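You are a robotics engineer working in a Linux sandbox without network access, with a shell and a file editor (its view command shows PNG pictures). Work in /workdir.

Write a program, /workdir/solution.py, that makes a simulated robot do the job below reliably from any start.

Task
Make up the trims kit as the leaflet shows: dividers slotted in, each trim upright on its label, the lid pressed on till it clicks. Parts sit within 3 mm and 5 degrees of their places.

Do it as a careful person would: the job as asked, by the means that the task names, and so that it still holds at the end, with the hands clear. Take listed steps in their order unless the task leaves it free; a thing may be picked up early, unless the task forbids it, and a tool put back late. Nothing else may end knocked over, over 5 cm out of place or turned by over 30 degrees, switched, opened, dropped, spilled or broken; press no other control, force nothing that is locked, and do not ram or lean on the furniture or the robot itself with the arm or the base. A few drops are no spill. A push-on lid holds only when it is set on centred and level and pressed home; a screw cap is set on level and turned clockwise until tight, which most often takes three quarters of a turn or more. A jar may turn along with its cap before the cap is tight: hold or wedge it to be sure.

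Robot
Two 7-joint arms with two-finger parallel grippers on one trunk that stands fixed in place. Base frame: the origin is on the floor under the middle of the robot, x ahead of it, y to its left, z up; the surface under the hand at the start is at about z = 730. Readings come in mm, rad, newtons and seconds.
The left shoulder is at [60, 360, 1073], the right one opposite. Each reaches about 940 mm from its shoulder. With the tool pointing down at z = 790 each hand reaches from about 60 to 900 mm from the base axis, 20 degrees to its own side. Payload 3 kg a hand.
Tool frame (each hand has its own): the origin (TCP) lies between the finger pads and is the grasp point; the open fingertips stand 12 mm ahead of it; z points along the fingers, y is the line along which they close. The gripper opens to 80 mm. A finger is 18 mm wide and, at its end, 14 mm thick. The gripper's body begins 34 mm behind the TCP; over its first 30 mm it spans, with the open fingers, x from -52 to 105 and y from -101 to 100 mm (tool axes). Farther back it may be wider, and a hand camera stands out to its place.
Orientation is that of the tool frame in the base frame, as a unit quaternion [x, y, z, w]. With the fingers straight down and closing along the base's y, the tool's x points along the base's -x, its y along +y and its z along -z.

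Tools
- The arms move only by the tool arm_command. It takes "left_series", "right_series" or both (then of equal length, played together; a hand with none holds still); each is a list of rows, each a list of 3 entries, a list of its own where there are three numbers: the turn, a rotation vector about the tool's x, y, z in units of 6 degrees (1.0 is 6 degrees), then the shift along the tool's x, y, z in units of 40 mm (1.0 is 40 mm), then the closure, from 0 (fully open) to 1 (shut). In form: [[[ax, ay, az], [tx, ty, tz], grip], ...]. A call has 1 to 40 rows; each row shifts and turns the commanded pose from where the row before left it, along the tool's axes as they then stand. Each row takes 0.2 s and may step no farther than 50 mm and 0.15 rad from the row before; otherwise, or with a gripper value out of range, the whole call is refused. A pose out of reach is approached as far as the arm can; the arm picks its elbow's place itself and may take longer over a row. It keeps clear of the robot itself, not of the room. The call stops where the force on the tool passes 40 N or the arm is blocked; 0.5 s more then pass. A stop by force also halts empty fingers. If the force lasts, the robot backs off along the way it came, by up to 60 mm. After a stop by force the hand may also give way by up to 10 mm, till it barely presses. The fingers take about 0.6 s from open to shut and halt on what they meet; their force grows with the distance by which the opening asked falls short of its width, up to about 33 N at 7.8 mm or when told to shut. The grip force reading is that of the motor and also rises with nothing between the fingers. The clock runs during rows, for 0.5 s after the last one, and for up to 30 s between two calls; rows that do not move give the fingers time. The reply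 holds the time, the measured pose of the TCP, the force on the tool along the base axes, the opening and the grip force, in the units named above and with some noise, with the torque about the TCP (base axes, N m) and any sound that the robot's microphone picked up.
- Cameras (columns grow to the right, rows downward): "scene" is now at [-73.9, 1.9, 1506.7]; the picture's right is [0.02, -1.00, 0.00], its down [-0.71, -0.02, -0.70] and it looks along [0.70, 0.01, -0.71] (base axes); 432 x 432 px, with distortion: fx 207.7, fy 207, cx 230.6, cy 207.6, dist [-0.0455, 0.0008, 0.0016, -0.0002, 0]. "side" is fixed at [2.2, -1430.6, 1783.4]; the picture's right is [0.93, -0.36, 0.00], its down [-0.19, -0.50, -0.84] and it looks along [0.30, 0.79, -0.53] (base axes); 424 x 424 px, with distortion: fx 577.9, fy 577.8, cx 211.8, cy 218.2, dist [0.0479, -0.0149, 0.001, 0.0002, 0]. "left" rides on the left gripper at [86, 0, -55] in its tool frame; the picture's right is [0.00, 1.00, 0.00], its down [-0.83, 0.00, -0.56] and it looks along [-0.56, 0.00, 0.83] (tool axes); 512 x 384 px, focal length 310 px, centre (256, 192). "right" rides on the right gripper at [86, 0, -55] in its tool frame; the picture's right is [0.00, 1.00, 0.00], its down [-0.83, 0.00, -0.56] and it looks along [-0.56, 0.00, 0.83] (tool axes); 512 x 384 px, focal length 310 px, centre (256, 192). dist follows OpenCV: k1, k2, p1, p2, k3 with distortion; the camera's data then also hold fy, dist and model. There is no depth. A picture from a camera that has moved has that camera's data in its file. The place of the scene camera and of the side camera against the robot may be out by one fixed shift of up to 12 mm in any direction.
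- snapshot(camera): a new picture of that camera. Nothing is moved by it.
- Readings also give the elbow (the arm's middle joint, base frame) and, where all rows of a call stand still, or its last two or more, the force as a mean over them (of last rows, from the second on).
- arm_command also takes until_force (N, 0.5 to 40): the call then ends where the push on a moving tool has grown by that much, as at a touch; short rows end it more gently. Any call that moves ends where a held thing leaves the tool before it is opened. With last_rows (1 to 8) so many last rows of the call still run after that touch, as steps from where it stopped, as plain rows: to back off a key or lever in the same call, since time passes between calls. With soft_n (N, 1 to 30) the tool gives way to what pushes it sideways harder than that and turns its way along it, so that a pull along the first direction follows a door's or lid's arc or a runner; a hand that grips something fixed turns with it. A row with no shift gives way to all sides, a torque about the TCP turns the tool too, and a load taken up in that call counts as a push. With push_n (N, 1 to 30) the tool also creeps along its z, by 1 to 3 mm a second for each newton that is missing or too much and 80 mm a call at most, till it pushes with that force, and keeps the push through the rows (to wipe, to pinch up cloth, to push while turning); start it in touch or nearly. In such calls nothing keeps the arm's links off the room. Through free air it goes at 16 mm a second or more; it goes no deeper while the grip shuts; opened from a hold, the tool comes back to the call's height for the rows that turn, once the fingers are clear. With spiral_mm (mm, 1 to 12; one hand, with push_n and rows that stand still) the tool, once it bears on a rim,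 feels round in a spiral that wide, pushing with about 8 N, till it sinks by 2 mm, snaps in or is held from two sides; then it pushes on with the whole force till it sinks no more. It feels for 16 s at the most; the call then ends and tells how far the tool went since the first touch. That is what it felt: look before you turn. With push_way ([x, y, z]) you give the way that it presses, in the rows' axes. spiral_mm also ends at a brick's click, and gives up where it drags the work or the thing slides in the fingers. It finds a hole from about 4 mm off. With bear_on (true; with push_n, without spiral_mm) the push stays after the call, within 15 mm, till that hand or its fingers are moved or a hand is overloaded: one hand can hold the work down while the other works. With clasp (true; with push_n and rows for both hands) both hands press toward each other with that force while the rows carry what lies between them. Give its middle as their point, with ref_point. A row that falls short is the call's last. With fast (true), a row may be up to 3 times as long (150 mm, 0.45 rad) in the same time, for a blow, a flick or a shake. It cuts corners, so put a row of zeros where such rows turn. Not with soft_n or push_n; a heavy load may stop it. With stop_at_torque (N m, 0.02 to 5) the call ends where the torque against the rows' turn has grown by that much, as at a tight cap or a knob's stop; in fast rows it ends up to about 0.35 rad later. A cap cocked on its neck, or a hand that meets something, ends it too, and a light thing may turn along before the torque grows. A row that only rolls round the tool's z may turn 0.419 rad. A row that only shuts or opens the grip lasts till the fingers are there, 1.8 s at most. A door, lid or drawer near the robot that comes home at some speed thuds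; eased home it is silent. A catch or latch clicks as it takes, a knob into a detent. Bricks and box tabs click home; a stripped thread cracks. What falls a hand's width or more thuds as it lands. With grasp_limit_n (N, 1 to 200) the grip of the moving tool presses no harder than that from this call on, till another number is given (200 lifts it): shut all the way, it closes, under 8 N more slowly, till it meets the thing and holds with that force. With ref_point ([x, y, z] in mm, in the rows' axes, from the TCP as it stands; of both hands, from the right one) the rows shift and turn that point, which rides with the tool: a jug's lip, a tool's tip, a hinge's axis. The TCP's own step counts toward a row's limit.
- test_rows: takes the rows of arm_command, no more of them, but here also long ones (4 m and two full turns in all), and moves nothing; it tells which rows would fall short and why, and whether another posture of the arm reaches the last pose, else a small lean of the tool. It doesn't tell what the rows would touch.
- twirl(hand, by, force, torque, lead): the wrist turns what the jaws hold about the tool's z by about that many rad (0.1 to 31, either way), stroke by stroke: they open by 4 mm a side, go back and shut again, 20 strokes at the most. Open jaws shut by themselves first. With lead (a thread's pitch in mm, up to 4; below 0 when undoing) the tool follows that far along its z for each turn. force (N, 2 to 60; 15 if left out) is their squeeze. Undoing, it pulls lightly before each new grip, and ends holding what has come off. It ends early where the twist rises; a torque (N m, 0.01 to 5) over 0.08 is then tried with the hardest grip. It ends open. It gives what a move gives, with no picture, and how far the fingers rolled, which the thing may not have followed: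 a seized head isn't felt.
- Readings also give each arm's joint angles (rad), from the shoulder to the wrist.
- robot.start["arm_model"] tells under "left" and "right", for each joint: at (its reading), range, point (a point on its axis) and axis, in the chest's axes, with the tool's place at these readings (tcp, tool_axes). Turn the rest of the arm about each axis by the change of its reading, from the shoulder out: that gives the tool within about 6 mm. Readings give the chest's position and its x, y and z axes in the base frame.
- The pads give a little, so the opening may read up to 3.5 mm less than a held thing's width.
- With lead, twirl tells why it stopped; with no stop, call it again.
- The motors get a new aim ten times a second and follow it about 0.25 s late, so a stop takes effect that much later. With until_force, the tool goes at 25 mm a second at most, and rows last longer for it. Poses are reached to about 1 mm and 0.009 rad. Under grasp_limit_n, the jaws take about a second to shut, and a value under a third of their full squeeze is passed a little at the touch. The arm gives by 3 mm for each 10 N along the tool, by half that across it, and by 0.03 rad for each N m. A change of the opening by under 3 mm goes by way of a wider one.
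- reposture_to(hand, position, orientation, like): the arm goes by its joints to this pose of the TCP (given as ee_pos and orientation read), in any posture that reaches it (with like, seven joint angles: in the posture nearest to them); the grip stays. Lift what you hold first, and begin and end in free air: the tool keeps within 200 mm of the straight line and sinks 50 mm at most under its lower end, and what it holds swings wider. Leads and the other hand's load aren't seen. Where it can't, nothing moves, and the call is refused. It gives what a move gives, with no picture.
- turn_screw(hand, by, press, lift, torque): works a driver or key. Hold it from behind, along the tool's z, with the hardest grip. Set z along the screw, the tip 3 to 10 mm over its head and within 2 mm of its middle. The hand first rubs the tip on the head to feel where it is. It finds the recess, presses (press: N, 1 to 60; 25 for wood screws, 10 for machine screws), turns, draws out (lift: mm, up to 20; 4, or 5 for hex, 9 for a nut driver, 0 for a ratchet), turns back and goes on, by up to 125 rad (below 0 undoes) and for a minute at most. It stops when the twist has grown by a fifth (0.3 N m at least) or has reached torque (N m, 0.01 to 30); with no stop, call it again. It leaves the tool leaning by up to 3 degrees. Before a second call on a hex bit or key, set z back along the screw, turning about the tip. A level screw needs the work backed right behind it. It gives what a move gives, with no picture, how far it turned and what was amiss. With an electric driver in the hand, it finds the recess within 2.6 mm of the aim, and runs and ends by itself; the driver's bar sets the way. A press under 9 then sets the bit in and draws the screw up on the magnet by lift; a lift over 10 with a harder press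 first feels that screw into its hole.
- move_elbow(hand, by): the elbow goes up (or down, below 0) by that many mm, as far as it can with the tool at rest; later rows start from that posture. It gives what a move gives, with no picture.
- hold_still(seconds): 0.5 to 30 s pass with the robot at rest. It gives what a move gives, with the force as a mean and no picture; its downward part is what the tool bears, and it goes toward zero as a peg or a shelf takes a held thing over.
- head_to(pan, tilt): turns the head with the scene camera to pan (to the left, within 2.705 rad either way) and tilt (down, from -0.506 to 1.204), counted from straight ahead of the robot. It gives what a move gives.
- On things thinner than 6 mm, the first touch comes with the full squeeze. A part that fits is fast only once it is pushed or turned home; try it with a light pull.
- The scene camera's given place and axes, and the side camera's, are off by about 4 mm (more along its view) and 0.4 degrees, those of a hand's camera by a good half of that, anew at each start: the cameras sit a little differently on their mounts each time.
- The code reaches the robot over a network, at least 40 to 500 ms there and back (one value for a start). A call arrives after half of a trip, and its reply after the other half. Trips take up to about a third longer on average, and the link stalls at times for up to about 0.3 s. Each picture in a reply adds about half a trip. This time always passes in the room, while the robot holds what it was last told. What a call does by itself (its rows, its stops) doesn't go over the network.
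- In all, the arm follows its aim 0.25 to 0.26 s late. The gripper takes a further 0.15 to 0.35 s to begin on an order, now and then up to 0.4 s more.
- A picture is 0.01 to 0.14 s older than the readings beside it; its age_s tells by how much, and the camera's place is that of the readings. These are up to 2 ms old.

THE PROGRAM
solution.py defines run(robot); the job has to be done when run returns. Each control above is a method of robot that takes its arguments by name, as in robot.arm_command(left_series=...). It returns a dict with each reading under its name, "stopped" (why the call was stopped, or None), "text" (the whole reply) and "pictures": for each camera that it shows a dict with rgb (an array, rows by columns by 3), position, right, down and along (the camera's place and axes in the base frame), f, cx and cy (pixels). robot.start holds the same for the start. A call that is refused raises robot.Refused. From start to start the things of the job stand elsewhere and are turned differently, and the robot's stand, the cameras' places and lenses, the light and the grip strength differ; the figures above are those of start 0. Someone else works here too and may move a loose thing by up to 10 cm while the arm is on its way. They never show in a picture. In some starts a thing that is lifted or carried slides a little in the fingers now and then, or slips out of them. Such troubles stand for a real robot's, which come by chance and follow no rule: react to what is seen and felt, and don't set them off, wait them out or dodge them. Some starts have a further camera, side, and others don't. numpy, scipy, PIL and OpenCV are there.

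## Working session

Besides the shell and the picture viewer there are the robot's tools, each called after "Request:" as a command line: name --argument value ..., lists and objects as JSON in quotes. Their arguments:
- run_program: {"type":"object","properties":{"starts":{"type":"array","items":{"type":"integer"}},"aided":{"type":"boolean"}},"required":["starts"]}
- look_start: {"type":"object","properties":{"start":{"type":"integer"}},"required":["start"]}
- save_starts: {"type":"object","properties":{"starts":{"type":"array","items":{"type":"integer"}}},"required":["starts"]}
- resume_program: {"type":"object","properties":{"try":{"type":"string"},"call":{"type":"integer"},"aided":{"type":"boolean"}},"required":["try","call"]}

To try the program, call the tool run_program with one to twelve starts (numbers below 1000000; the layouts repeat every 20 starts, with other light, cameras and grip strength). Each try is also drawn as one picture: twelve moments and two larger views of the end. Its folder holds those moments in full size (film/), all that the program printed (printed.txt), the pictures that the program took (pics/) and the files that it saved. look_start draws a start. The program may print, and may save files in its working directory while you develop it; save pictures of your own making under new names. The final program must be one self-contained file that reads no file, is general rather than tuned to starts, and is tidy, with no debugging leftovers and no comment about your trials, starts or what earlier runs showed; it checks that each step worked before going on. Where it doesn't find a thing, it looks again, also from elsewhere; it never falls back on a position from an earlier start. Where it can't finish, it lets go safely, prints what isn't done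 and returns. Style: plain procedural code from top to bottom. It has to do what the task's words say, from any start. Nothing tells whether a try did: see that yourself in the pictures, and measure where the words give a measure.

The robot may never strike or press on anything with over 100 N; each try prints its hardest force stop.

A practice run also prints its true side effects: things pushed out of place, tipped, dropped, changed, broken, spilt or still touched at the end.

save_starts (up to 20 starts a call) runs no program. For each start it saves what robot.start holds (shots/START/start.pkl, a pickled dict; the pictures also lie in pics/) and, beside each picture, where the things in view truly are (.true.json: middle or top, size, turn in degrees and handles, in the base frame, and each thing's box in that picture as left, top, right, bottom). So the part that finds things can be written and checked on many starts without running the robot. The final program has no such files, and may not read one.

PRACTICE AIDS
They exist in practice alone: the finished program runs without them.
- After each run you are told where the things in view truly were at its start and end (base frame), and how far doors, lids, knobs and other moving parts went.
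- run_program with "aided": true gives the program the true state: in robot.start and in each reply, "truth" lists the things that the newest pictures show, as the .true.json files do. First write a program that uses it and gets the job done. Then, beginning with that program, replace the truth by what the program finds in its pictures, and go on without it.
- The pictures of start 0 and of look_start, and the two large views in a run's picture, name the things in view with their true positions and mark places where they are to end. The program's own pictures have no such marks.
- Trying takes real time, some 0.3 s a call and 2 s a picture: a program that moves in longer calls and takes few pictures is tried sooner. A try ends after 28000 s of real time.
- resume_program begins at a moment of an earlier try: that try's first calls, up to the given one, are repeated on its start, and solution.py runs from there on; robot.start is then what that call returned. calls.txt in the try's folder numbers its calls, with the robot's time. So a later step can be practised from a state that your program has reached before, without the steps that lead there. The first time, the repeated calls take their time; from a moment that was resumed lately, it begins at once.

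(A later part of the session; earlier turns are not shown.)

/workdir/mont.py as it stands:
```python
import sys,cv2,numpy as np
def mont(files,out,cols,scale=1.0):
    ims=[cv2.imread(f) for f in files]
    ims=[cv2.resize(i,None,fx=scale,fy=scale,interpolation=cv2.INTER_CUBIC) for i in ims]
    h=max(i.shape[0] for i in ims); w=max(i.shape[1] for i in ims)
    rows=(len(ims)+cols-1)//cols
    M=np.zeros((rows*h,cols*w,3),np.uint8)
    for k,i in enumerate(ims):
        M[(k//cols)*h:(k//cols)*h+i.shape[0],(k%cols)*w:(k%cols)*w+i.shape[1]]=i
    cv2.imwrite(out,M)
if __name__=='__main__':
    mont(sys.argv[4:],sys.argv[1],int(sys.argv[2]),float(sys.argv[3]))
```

View /workdir/v/a.png

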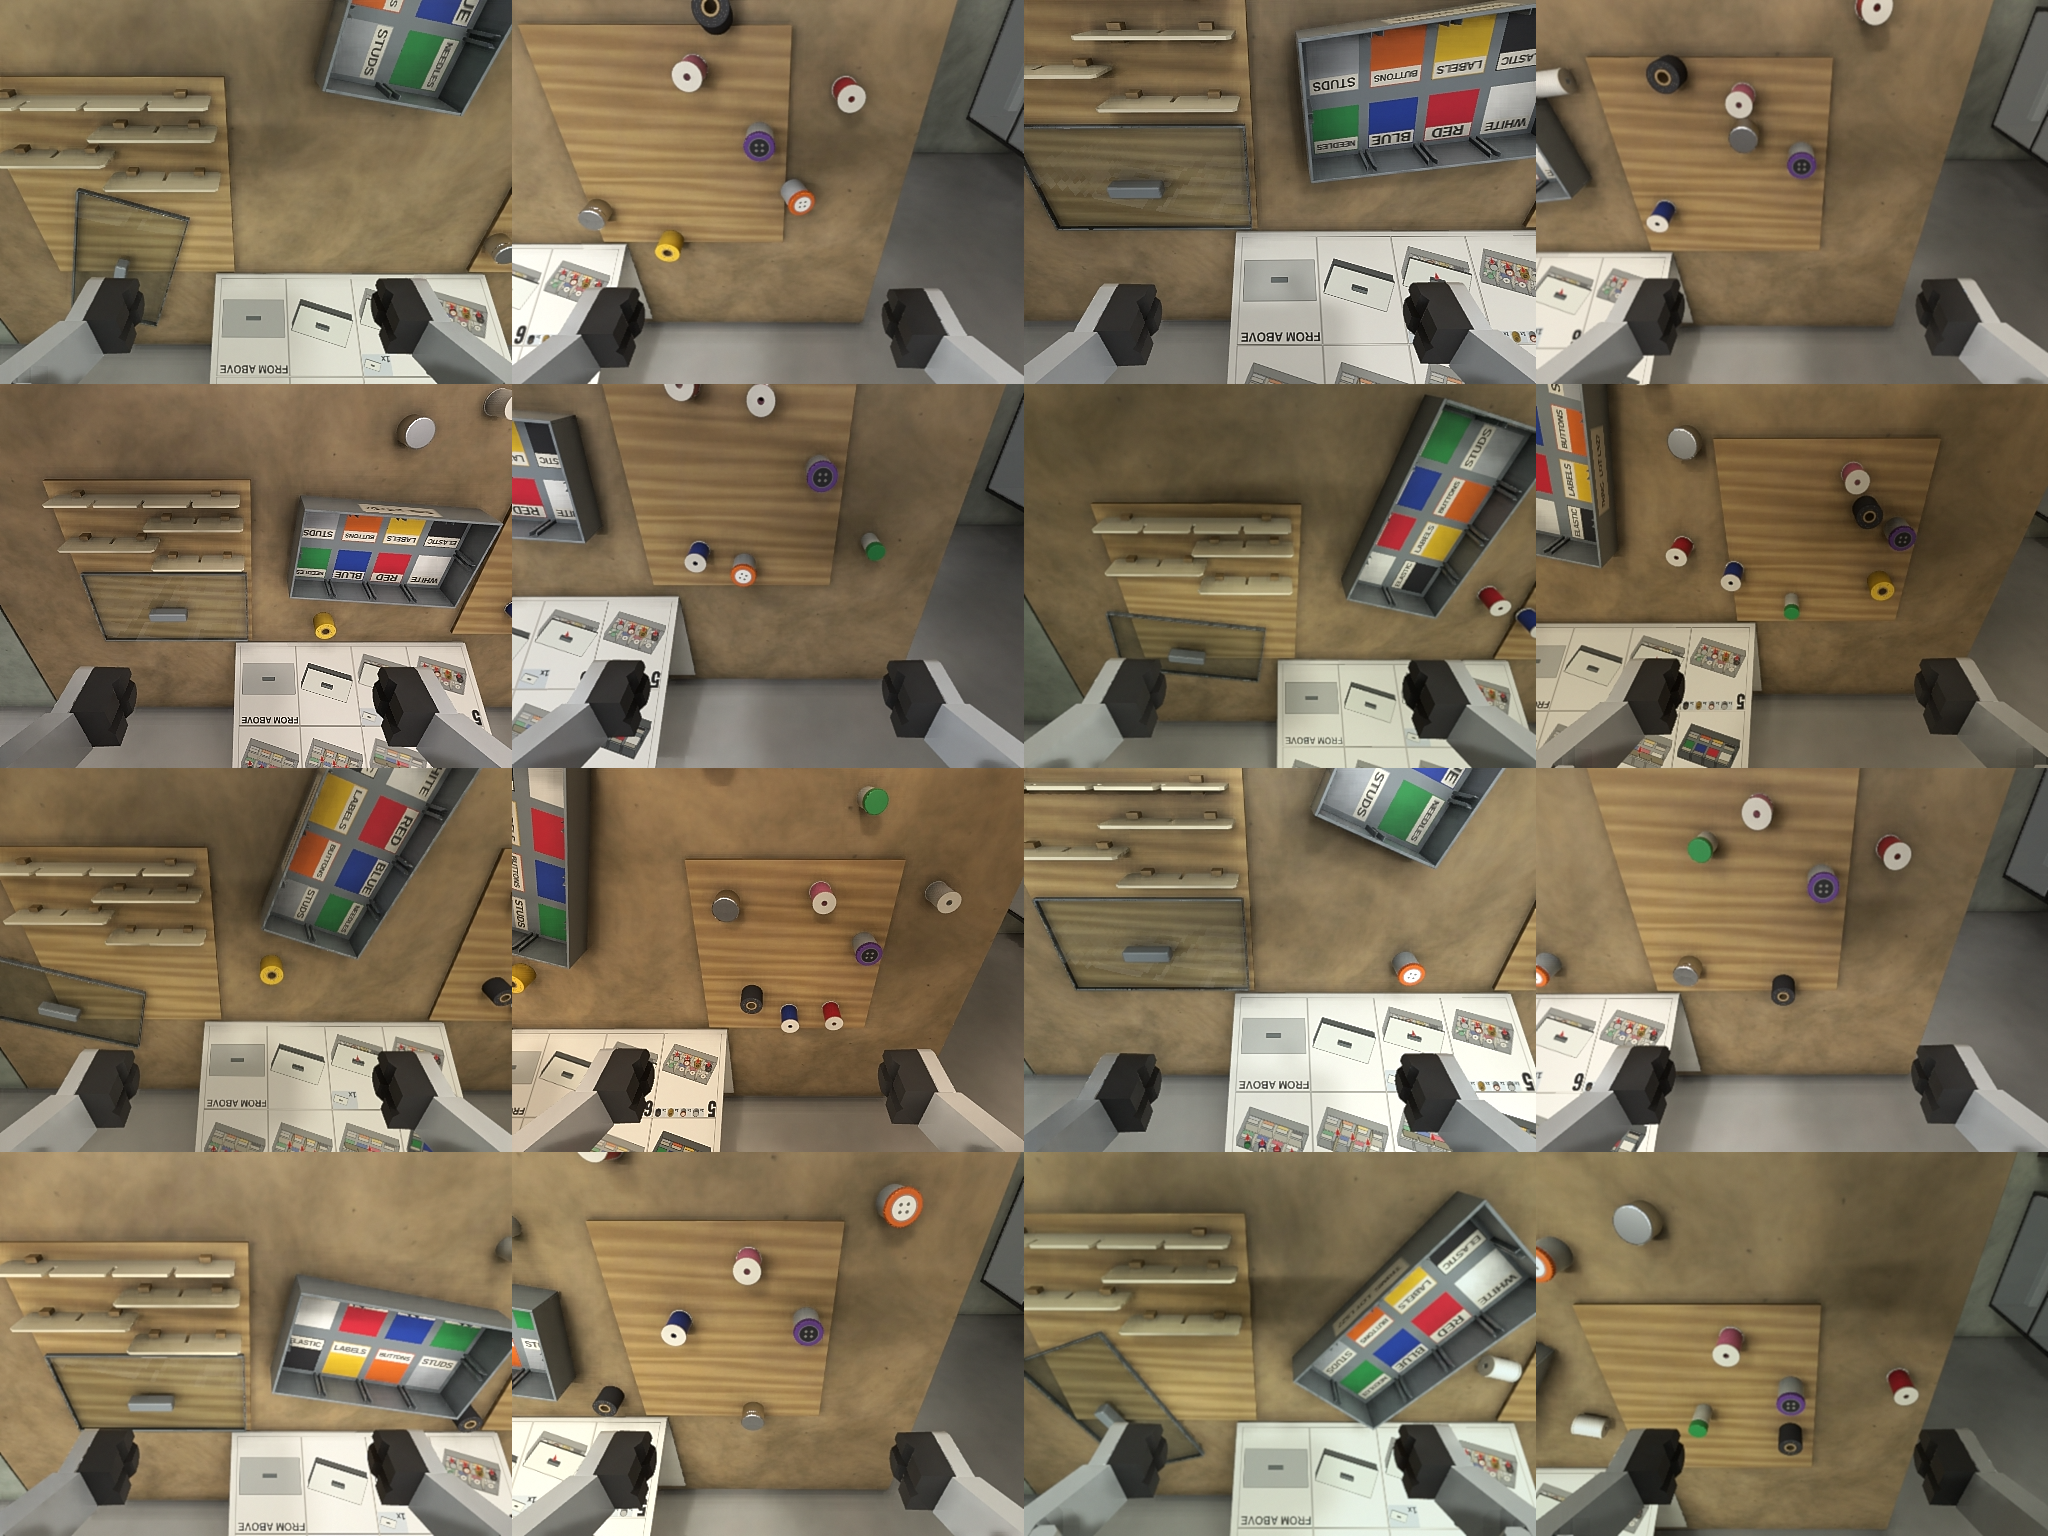

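View /workdir/v/b.png

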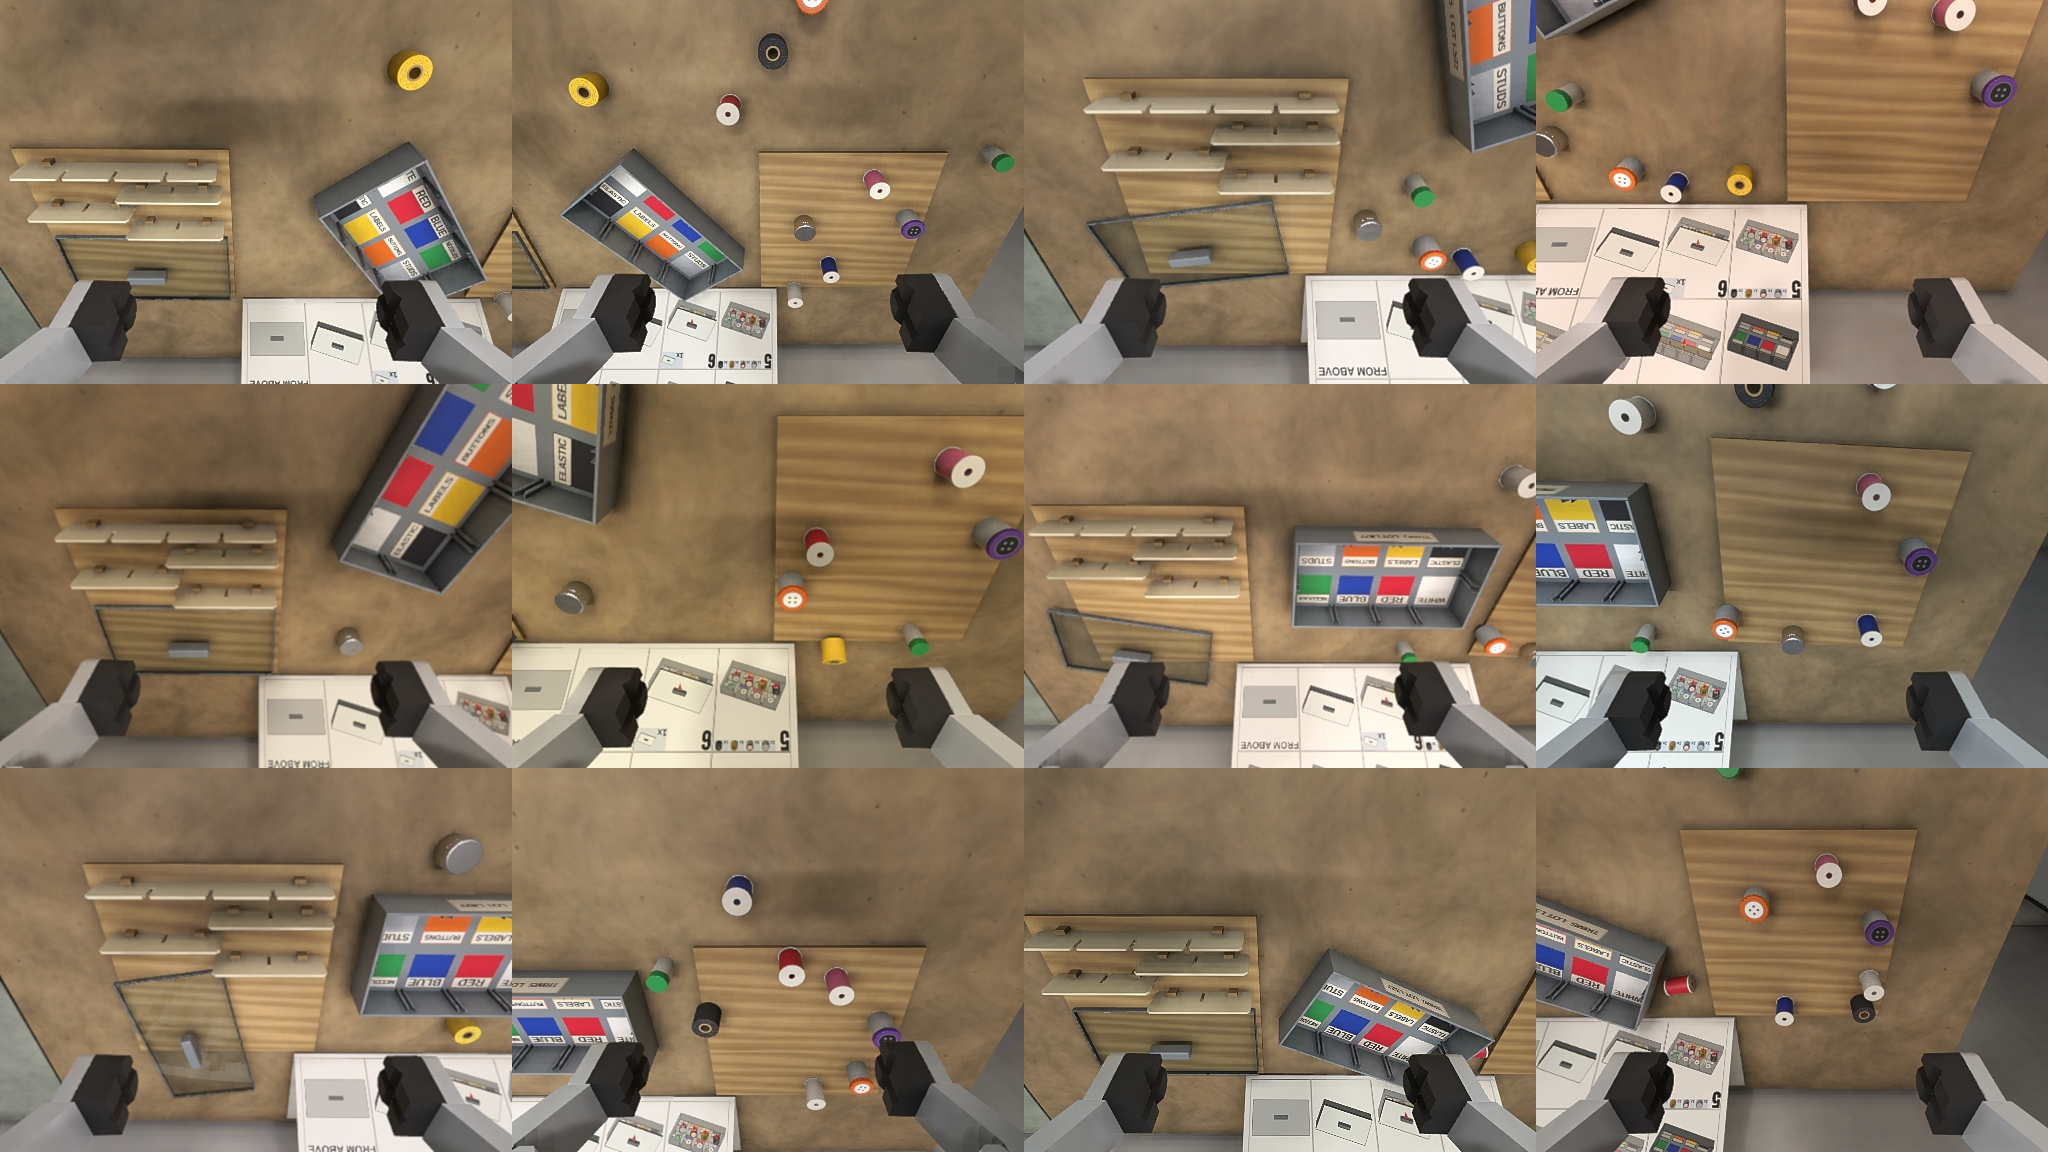

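```bash
cd /workdir; mkdir -p dev; cat > dev/xlib.py <<'E'
import numpy as np, cv2, pickle, time
from scipy.spatial.transform import Rotation as Rot

class S: pass
def init(robot):
    S.robot=robot; S.r=robot.start; S.grip={'left':0.0,'right':0.0}; S.n=0
def pose(h):
    return np.array(S.r[h+'_ee_pos'],float), Rot.from_quat(S.r[h+'_orientation']).as_matrix()
def down(yaw=0,pitch=0,roll=0):
    return Rot.from_euler('z',yaw,degrees=True).as_matrix()@Rot.from_euler('y',-pitch,degrees=True).as_matrix()@Rot.from_euler('x',roll,degrees=True).as_matrix()@np.diag([-1.,1,-1])
def rows_to(p0,R0,p1,R1,g,step=35,ang=0.13):
    rv=Rot.from_matrix(R0.T@R1).as_rotvec()
    n=int(max(1,np.ceil(np.linalg.norm(p1-p0)/step),np.ceil(np.linalg.norm(rv)/ang)))
    out=[];R=R0
    for i in range(n):
        out.append([list(np.degrees(rv/n)/6),list(R.T@(p1-p0)/n/40),g])
        R=R@Rot.from_rotvec(rv/n).as_matrix()
    return out
def cmd(h,rows,**k):
    for i in range(0,len(rows),40):
        S.r=S.robot.arm_command(**{h+'_series':rows[i:i+40]},**k)
    return S.r
def move(h,p,R=None,g=None,step=35,**k):
    p0,R0=pose(h)
    if R is None:R=R0
    if g is not None:S.grip[h]=g
    r=cmd(h,rows_to(p0,R0,np.array(p,float),R,S.grip[h],step),**k)
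    p1,R1=pose(h)
    print('move',h,np.round(p,1),'err',np.round(p1-p,2),np.round(Rot.from_matrix(R1@R.T).as_rotvec(degrees=True),2),'t',r['t'],r['stopped'],'F',r[h+'_force'],'gap',r[h+'_finger_gap'],list(r.get('pictures',{})))
    return r
def snap(h,name):
    r=S.robot.snapshot(camera=h)
    p=r['pictures'][h]
    cv2.imwrite(name+'.png',p['rgb'][:,:,::-1])
    pickle.dump((p,{k:v for k,v in r.items() if k!='pictures'}),open(name+'.pkl','wb'))
    return r
E
cat > dev/x1.py <<'E'
def run(robot):
    init(robot)
    print(robot.start.get('truth'))
    move('right',[640,-30,1020],down(0,20)); print(S.r['text'])
    r=snap('right','leaf0'); print(r['text'], r.keys())
    for i,(y,z,x) in enumerate([(40,1000,800),(-100,1000,800),(40,900,760),(-100,900,760)]):
        move('right',[x,y,z],down(0,20)); snap('right','leaf%d'%(i+1))
    move('right',[640,-30,1020],down(0,0))
    move('right',[650,23,900],down(0,-20)); snap('right','case0')
    move('right',[670,23,830],down(0,0)); snap('right','case1')
    move('right',[670,23,830],down(-60,0)); snap('right','case2')
    move('right',[670,-60,830],down(-13,0)); snap('right','case3')
    move('right',[600,-305,900],down(0,0)); snap('right','div0')
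    move('right',[560,-305,820],down(0,20)); snap('right','div1')
    move('right',[560,-305,820],down(-80,0)); snap('right','div2')
    move('right',[750,-305,850],down(0,0)); snap('right','lid0')
    move('right',[720,-360,800],down(0,20)); snap('right','lid1')
    move('right',[720,-360,900],down(0,0))
    move('left',[590,300,850],down(0,0)); snap('left','tr0')
    move('left',[480,130,830],down(0,0)); snap('left','tr1')
    move('left',[760,440,830],down(0,0)); snap('left','tr2')
E
cat dev/xlib.py dev/x1.py > solution.py
```

```text
(no output)
```

Request:
run_program --starts '[0]' --aided true

```text
start 0: the program ran to its end; ended at 41 s after 36 calls; force stops 0; side effects: none; picture: runs/002_start0/film.png
truly, at the start (base frame, mm): trims case middle [682.0, 23.0, 756.0], turned -103.0 degrees; long divider middle [558.0, -305.0, 758.0], turned -90.0 degrees; short divider middle [591.0, -245.0, 758.0], turned -90.0 degrees; short divider middle [621.0, -365.0, 758.0], turned -90.0 degrees; short divider middle [651.0, -245.0, 758.0], turned -90.0 degrees; small white spool middle [692.0, 528.0, 749.0], turned -12.0 degrees; small red spool middle [424.0, 357.0, 749.0], turned 51.0 degrees; small blue spool middle [527.0, 153.0, 749.0], turned -122.0 degrees; needle tube middle [796.0, 424.0, 757.0], turned -8.0 degrees; elastic roll middle [588.0, 302.0, 753.0], turned 144.0 degrees; size label roll middle [611.0, 240.0, 753.0], turned -127.0 degrees; orange button pot middle [457.0, 45.0, 748.0], turned -124.0 degrees; press stud tin middle [465.0, 183.0, 744.0], turned -36.0 degrees; trims case lid middle [751.0, -305.0, 752.0], turned -90.0 degrees; small pink spool middle [578.0, 359.0, 757.0], turned -90.0 degrees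; trims kit parts board middle [683.0, -305.0, 740.0], turned -90.0 degrees
truly, at the end (base frame, mm): trims case middle [612.0, 13.0, 756.0], turned -101.0 degrees; long divider middle [558.0, -305.0, 758.0], turned -90.0 degrees; short divider middle [591.0, -245.0, 758.0], turned -90.0 degrees; short divider middle [621.0, -365.0, 758.0], turned -90.0 degrees; short divider middle [651.0, -245.0, 758.0], turned -90.0 degrees; small white spool middle [692.0, 528.0, 749.0], turned -12.0 degrees; small red spool middle [424.0, 357.0, 749.0], turned 51.0 degrees; small blue spool middle [527.0, 153.0, 749.0], turned -122.0 degrees; needle tube middle [796.0, 424.0, 757.0], turned -8.0 degrees; elastic roll middle [588.0, 302.0, 753.0], turned 144.0 degrees; size label roll middle [611.0, 240.0, 753.0], turned -127.0 degrees; orange button pot middle [457.0, 45.0, 748.0], turned -124.0 degrees; press stud tin middle [465.0, 183.0, 744.0], turned -36.0 degrees; trims case lid middle [751.0, -305.0, 752.0], turned -90.0 degrees; purple button pot middle [653.0, 427.0, 756.0], turned -90.0 degrees; trims kit parts board middle [683.0, 325.0, 734.0], turned -90.0 degrees
022.5]
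right_orientation: [-0.001, 0.985, 0.002, 0.173]
right_force: [0.0, -0.7, -0.2]
right_moment: [0.0, -0.01, 0.01]
right_finger_gap: 79.9
right_gripper_force: 0.1
right_joint angles: [0.405, 0.278, 0.145, 1.925, -0.347, 0.667, 0.78]
right_elbow: [208.7, -283.9, 1354.1]
right joints allow a turn about the tool's z of: [1.396, -4.712]
chest position: [0.1, 0.2, 1073.1]
chest axes: [[1.0, 0.0, 0.0], [0.0, 1.0, 0.0], [0.0, 0.0, 1.0]]
head pan, tilt: [0.021, 0.796]
taken dict_keys(['stopped', 'text', 'taken', 'truth', 'pictures'])
move right [ 800   40 1000] err [-0.3 -0.5 -4.3] [0.09 0.08 0.13] t 4.5 None F [-0.9, 0.0, 0.5] gap 79.9 []
move right [ 800 -100 1000] err [ 0.9  1.1 -0.5] [-0.39 -0.28 -0.42] t 6.9 None F [0.0, 0.0, -0.2] gap 79.9 []
move right [760  40 900] err [ 0.1 -2.8  3.4] [0.   0.08 0.  ] t 9.6 None F [0.2, 0.9, -0.4] gap 79.9 []
move right [ 760 -100  900] err [-2.5  2.7 -0.8] [ 0.21 -0.04  0.15] t 11.1 None F [0.1, 0.0, -0.4] gap 79.9 []
move right [ 640  -30 1020] err [-1.4 -4.4  0.1] [ 0.11 -0.11  0.  ] t 13.2 None F [-0.3, -0.9, -0.5] gap 79.9 []
move right [650  23 900] err [0.9 2.5 1.5] [0.02 0.39 0.11] t 14.7 None F [0.6, 0.4, -0.2] gap 79.9 []
move right [670  23 830] err [ 0.2  0.2 -1.4] [-0.23  0.    0.  ] t 16.8 None F [-0.4, 0.4, -0.4] gap 79.9 []
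move right [670  23 830] err [0.5 0.8 0.5] [-0.02 -0.26 -0.51] t 19.4 None F [-0.9, 0.2, 0.9] gap 79.9 []
move right [670 -60 830] err [1.4 0.2 0. ] [0.04 0.34 0.71] t 21.5 None F [0.0, -0.2, 0.2] gap 79.9 []
move right [ 600 -305  900] err [-2.4  0.6 -1.6] [-0.11 -0.34 -0.23] t 23.9 None F [-0.1, 0.4, -0.4] gap 79.9 []
move right [ 560 -305  820] err [-0.6  0.2  1.3] [ 0.17  0.19 -0.32] t 25.2 None F [0.3, -0.6, -1.2] gap 79.9 []
move right [ 560 -305  820] err [ 0.2 -1.2  0.1] [0.07 0.09 0.14] t 28.2 None F [-0.3, -0.2, 0.0] gap 79.9 []
move right [ 750 -305  850] err [0.4 0.2 0.5] [-0.23  0.    0.34] t 31.1 None F [-0.4, -0.4, -0.5] gap 79.9 []
move right [ 720 -360  800] err [-1.9  2.3  0.7] [ 0.31 -0.17 -0.41] t 32.5 None F [-1.1, -0.3, -0.2] gap 79.9 []
move right [ 720 -360  900] err [-0.8 -2.1 -1.9] [-0.34  0.    0.  ] t 34.0 None F [0.2, -0.2, 0.5] gap 79.9 []
move left [590 300 850] err [ 0.5  0.  -1.3] [0.   0.11 0.  ] t 36.1 None F [0.4, -0.6, 0.3] gap 80.0 []
move left [480 130 830] err [2.4 0.6 1.6] [ 0.11 -0.11  0.11] t 38.1 None F [0.6, 0.5, -0.7] gap 80.0 []
move left [760 440 830] err [-3.3 -2.2 -0.9] [-0.11  0.11  0.  ] t 41.2 None F [-0.7, 0.8, 1.0] gap 80.0 []
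```

```bash
cd /workdir; ls runs/002_start0 runs/002_start0/*/ | head -120; head -c 6000 runs/002_start0/printed.txt | tail -c 3200; cat runs/002_start0/calls.txt | head -20
```

```text
runs/002_start0:
calls.txt
case0.pkl
case0.png
case1.pkl
case1.png
case2.pkl
case2.png
case3.pkl
case3.png
div0.pkl
div0.png
div1.pkl
div1.png
div2.pkl
div2.png
film
film.png
leaf0.pkl
leaf0.png
leaf1.pkl
leaf1.png
leaf2.pkl
leaf2.png
leaf3.pkl
leaf3.png
leaf4.pkl
leaf4.png
lid0.pkl
lid0.png
lid1.pkl
lid1.png
pics
printed.txt
solution.py
tr0.pkl
tr0.png
tr1.pkl
tr1.png
tr2.pkl
tr2.png

runs/002_start0/film/:
00_0s.png
01_7s.png
02_7s.png
03_13s.png
04_19s.png
05_25s.png
06_25s.png
07_31s.png
08_36s.png
09_41s.png
10_41s.png
11_41s.png

runs/002_start0/pics/:
000_left.json
000_left.png
000_right.json
000_right.png
000_scene.json
000_scene.png
000_side.json
000_side.png
002_right.json
002_right.png
004_right.json
004_right.png
007_right.json
007_right.png
009_right.json
009_right.png
011_right.json
011_right.png
015_right.json
015_right.png
017_right.json
017_right.png
020_right.json
020_right.png
022_right.json
022_right.png
024_right.json
024_right.png
027_right.json
027_right.png
029_right.json
029_right.png
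032_right.json
032_right.png
034_right.json
034_right.png
037_left.json
037_left.png
040_left.json
040_left.png
042_left.json
042_left.png
entre': [578.0, 359.0, 757.0], 'size': [28.0, 28.0, 38.0], 'yaw': -90.0, 'tilt': 0, 'foot_top_z': [738.0, 776.0]}, {'name': 'trims kit parts board', 'centre': [683.0, -305.0, 740.0], 'size': [270.0, 290.0, 20.0], 'yaw': -90.0, 'tilt': 0, 'foot_top_z': [730.0, 750.0]}]
move right [ 640  -30 1020] err [ 0.5 -0.3  2.5] [0.21 0.08 0.15] t 2.6 None F [0.0, -0.7, -0.2] gap 79.9 []
t: 2.6
left_ee_pos: [479.6, 326.4, 1053.3]
left_orientation: [0.0, 1.0, 0.0, 0.0]
left_force: [0.8, 0.8, -0.3]
left_moment: [0.02, 0.0, 0.0]
left_finger_gap: 80.0
left_gripper_force: 0.1
left_joint angles: [-0.017, -0.363, 0.093, 2.503, 0.038, 1.002, 0.049]
left_elbow: [26.2, 353.5, 1399.0]
right_ee_pos: [640.5, -30.3, 1022.5]
right_orientation: [-0.001, 0.985, 0.002, 0.173]
right_force: [0.0, -0.7, -0.2]
right_moment: [0.0, -0.01, 0.01]
right_finger_gap: 79.9
right_gripper_force: 0.1
right_joint angles: [0.405, 0.278, 0.145, 1.925, -0.347, 0.667, 0.78]
right_elbow: [208.7, -283.9, 1354.1]
right joints allow a turn about the tool's z of: [1.396, -4.712]
chest position: [0.1, 0.2, 1073.1]
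chest axes: [[1.0, 0.0, 0.0], [0.0, 1.0, 0.0], [0.0, 0.0, 1.0]]
head pan, tilt: [0.021, 0.796]
taken dict_keys(['stopped', 'text', 'taken', 'truth', 'pictures'])
move right [ 800   40 1000] err [-0.3 -0.5 -4.3] [0.09 0.08 0.13] t 4.5 None F [-0.9, 0.0, 0.5] gap 79.9 []
move right [ 800 -100 1000] err [ 0.9  1.1 -0.5] [-0.39 -0.28 -0.42] t 6.9 None F [0.0, 0.0, -0.2] gap 79.9 []
move right [760  40 900] err [ 0.1 -2.8  3.4] [0.   0.08 0.  ] t 9.6 None F [0.2, 0.9, -0.4] gap 79.9 []
move right [ 760 -100  900] err [-2.5  2.7 -0.8] [ 0.21 -0.04  0.15] t 11.1 None F [0.1, 0.0, -0.4] gap 79.9 []
move right [ 640  -30 1020] err [-1.4 -4.4  0.1] [ 0.11 -0.11  0.  ] t 13.2 None F [-0.3, -0.9, -0.5] gap 79.9 []
move right [650  23 900] err [0.9 2.5 1.5] [0.02 0.39 0.11] t 14.7 None F [0.6, 0.4, -0.2] gap 79.9 []
move right [670  23 830] err [ 0.2  0.2 -1.4] [-0.23  0.    0.  ] t 16.8 None F [-0.4, 0.4, -0.4] gap 79.9 []
move right [670  23 830] err [0.5 0.8 0.5] [-0.02 -0.26 -0.51] t 19.4 None F [-0.9, 0.2, 0.9] gap 79.9 []
move right [670 -60 830] err [1.4 0.2 0. ] [0.04 0.34 0.71] t 21.5 None F [0.0, -0.2, 0.2] gap 79.9 []
move right [ 600 -305  900] err [-2.4  0.6 -1.6] [-0.11 -0.34 -0.23] t 23.9 None F [-0.1, 0.4, -0.4] gap 79.9 []
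move right [ 560 -305  820] err [-0.6  0.2  1.3] [ 0.17  0.19 -0.32] t 25.2 None F [0.3, -0.6, -1.2] gap 79.9 []
move right [ 560 -305  820] err [ 0.2 -1.2  0.1] [0.07 0.09 0.14] t 28.2 None F [-0.3, -0.2, 0.0] gap 79.9 []
move right [ 750 -305  850] err [0.4 0.2 0.5] [-0.23  0.    0.34] t 31.1 None F [-0.4, -0.4, -0.5] gap 79.9 []
move right [ 720 -360  800] err [-1.9  2.3  0.7] [ 0.31 -0.17 -0.41] t 32.5 None F [-1.1, -0.3, -0.2] gap 79.9 []
move right [ 720 -360  900] err [-0.8 -2.1 -1.9] [-0.34  0.    0.  ] t 34.0 None F [0.2, -0.2, 0.5] gap 79.9 []
move left [590 300 850] err [ 0.5  0.  -1.3] [0.   0.11 0.  ] t 36.1 None F [0.4, -0.6, 0.3] gap 80.0 []
move left [480 130 830] err [2.4 0.6 1.6] [ 0.11 -0.11  0.11] t 38.1 None F [0.6, 0.5, -0.7] gap 80.0 []
move left [760 440 830] err [-3.3 -2.2 -0.9] [-0.11  0.11  0.  ] t 41.2 None F [-0.7, 0.8, 1.0] gap 80.0 []
1 2.6 s arm_command
2 2.7 s snapshot
3 4.5 s arm_command
4 4.6 s snapshot
5 6.9 s arm_command
6 7.0 s snapshot
7 9.6 s arm_command
8 9.7 s snapshot
9 11.1 s arm_command
10 11.2 s snapshot
11 13.2 s arm_command
12 14.7 s arm_command
13 14.8 s snapshot
14 16.8 s arm_command
15 16.9 s snapshot
16 19.4 s arm_command
17 19.4 s snapshot
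18 21.5 s arm_command
19 21.6 s snapshot
20 23.9 s arm_command
```

```bash
cd /workdir; python3 - <<'E'
import cv2,numpy as np
d='runs/002_start0/'
ims=[cv2.resize(cv2.rotate(cv2.imread(d+f'leaf{i}.png'),cv2.ROTATE_180),None,fx=2,fy=2,interpolation=cv2.INTER_CUBIC) for i in (1,2,3,4)]
cv2.imwrite('v/a.png',np.vstack([np.hstack(ims[:2]),np.hstack(ims[2:])]))
E
```

```text
(no output)
```

View /workdir/v/a.png

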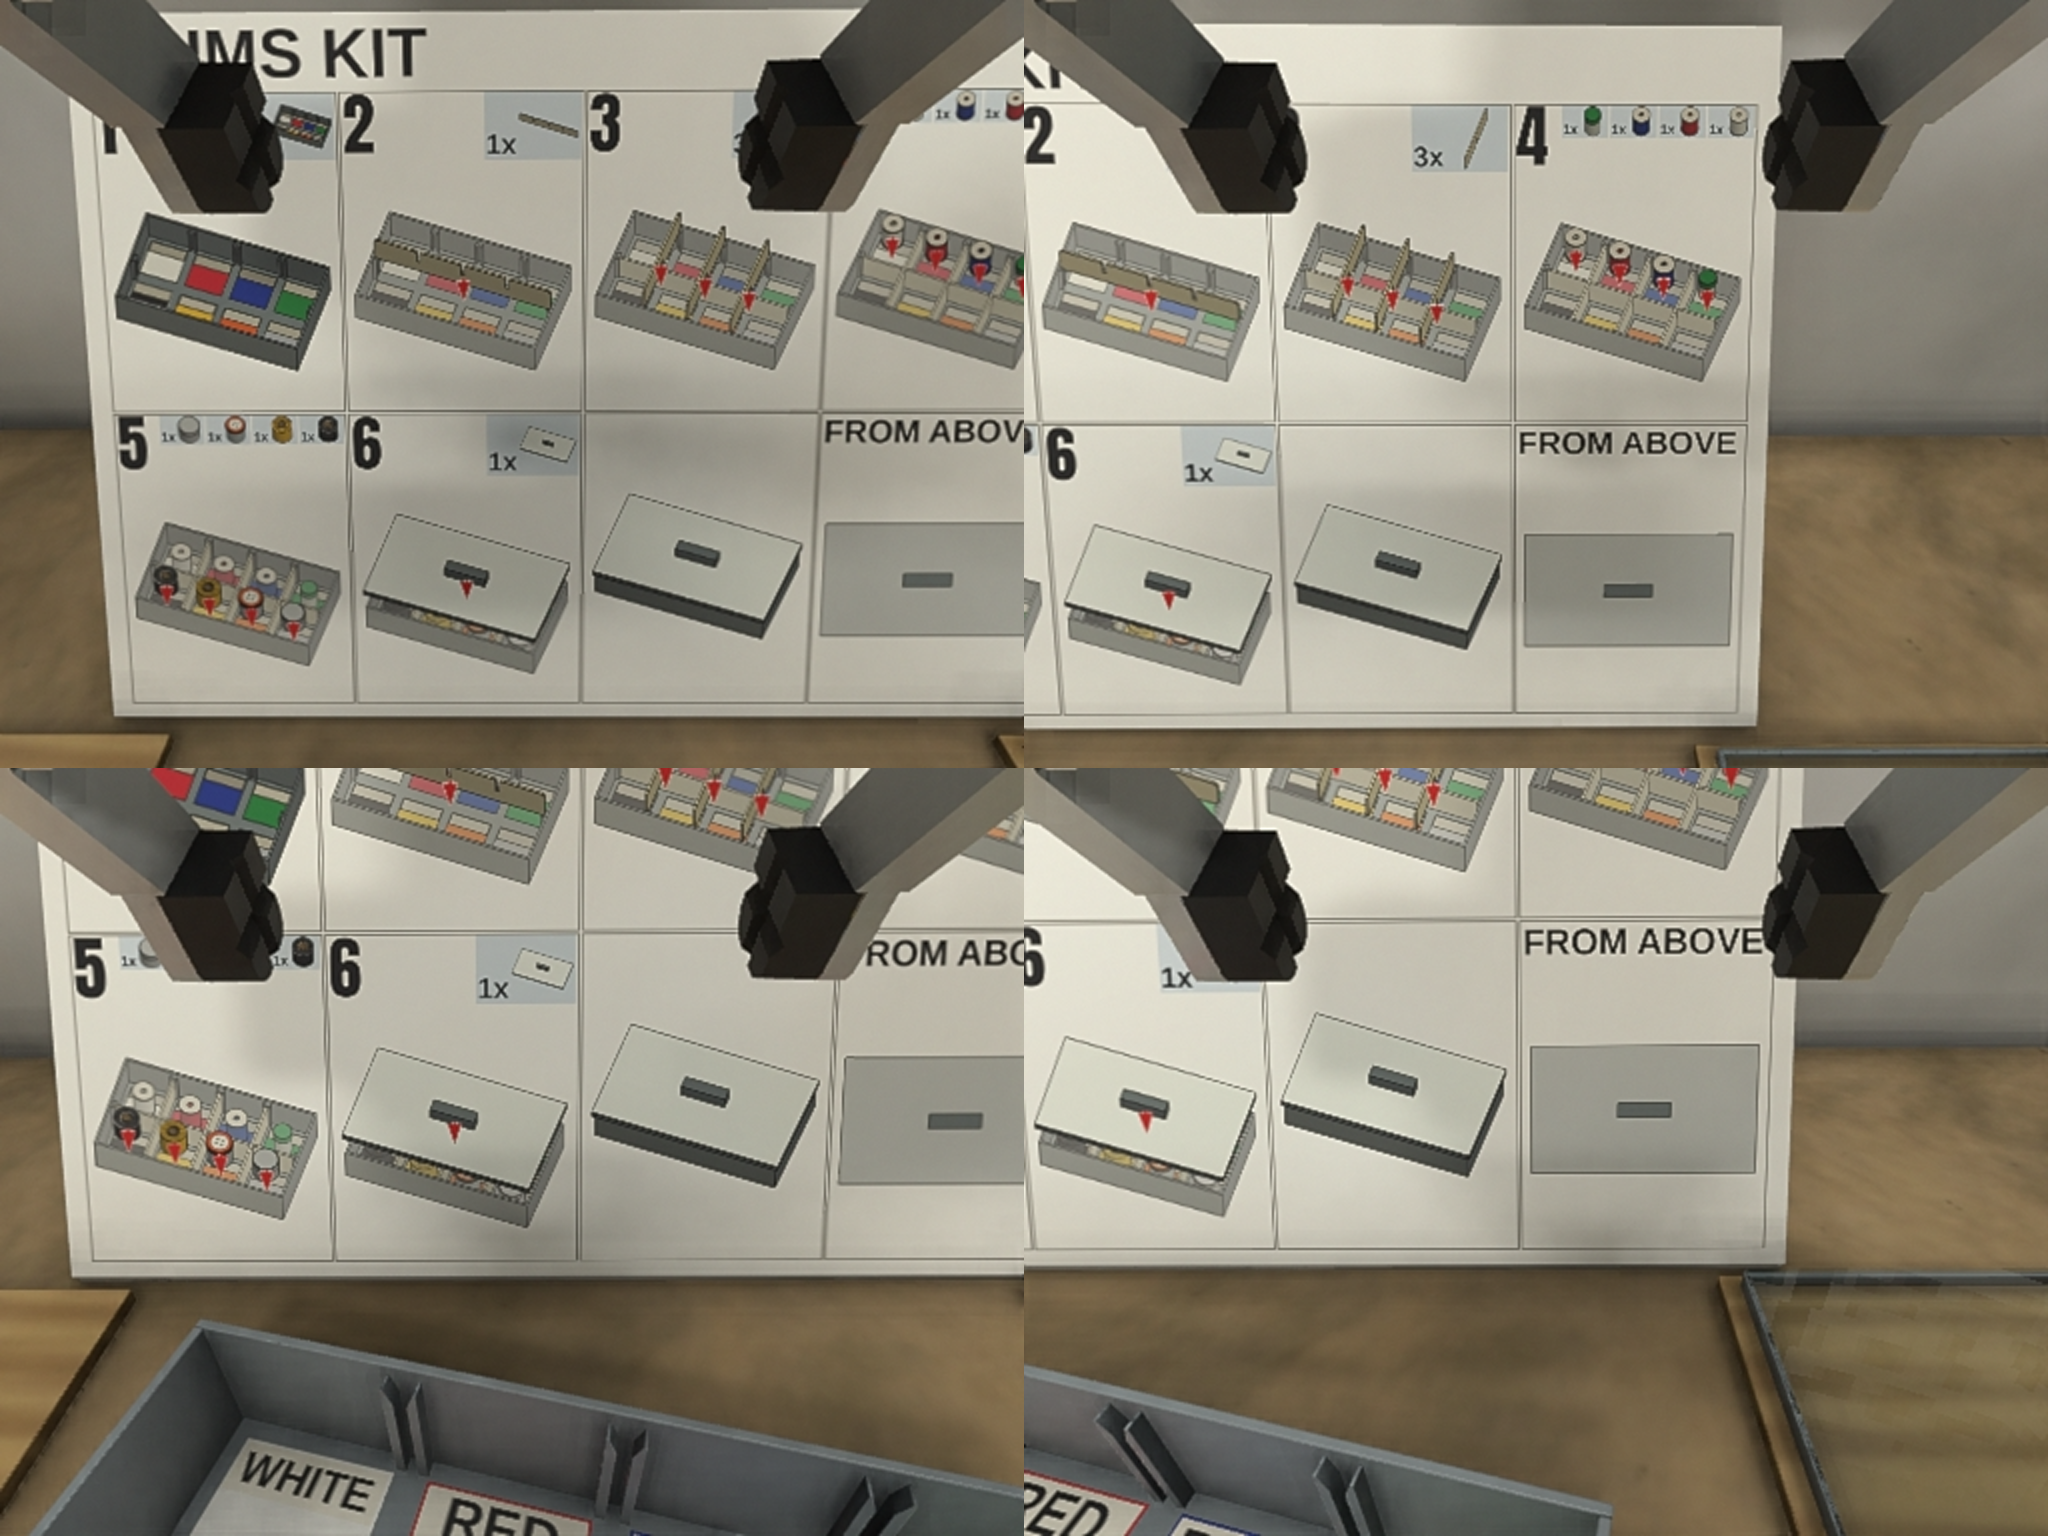

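```bash
cd /workdir; d=runs/002_start0; python3 mont.py v/a.png 2 2 $d/case{0,1,2,3}.png;  python3 mont.py v/b.png 2 2 $d/div{0,1,2}.png $d/lid0.png; python3 mont.py v/c.png 2 2 $d/tr{0,1,2}.png $d/lid1.png
```

```text
(no output)
```

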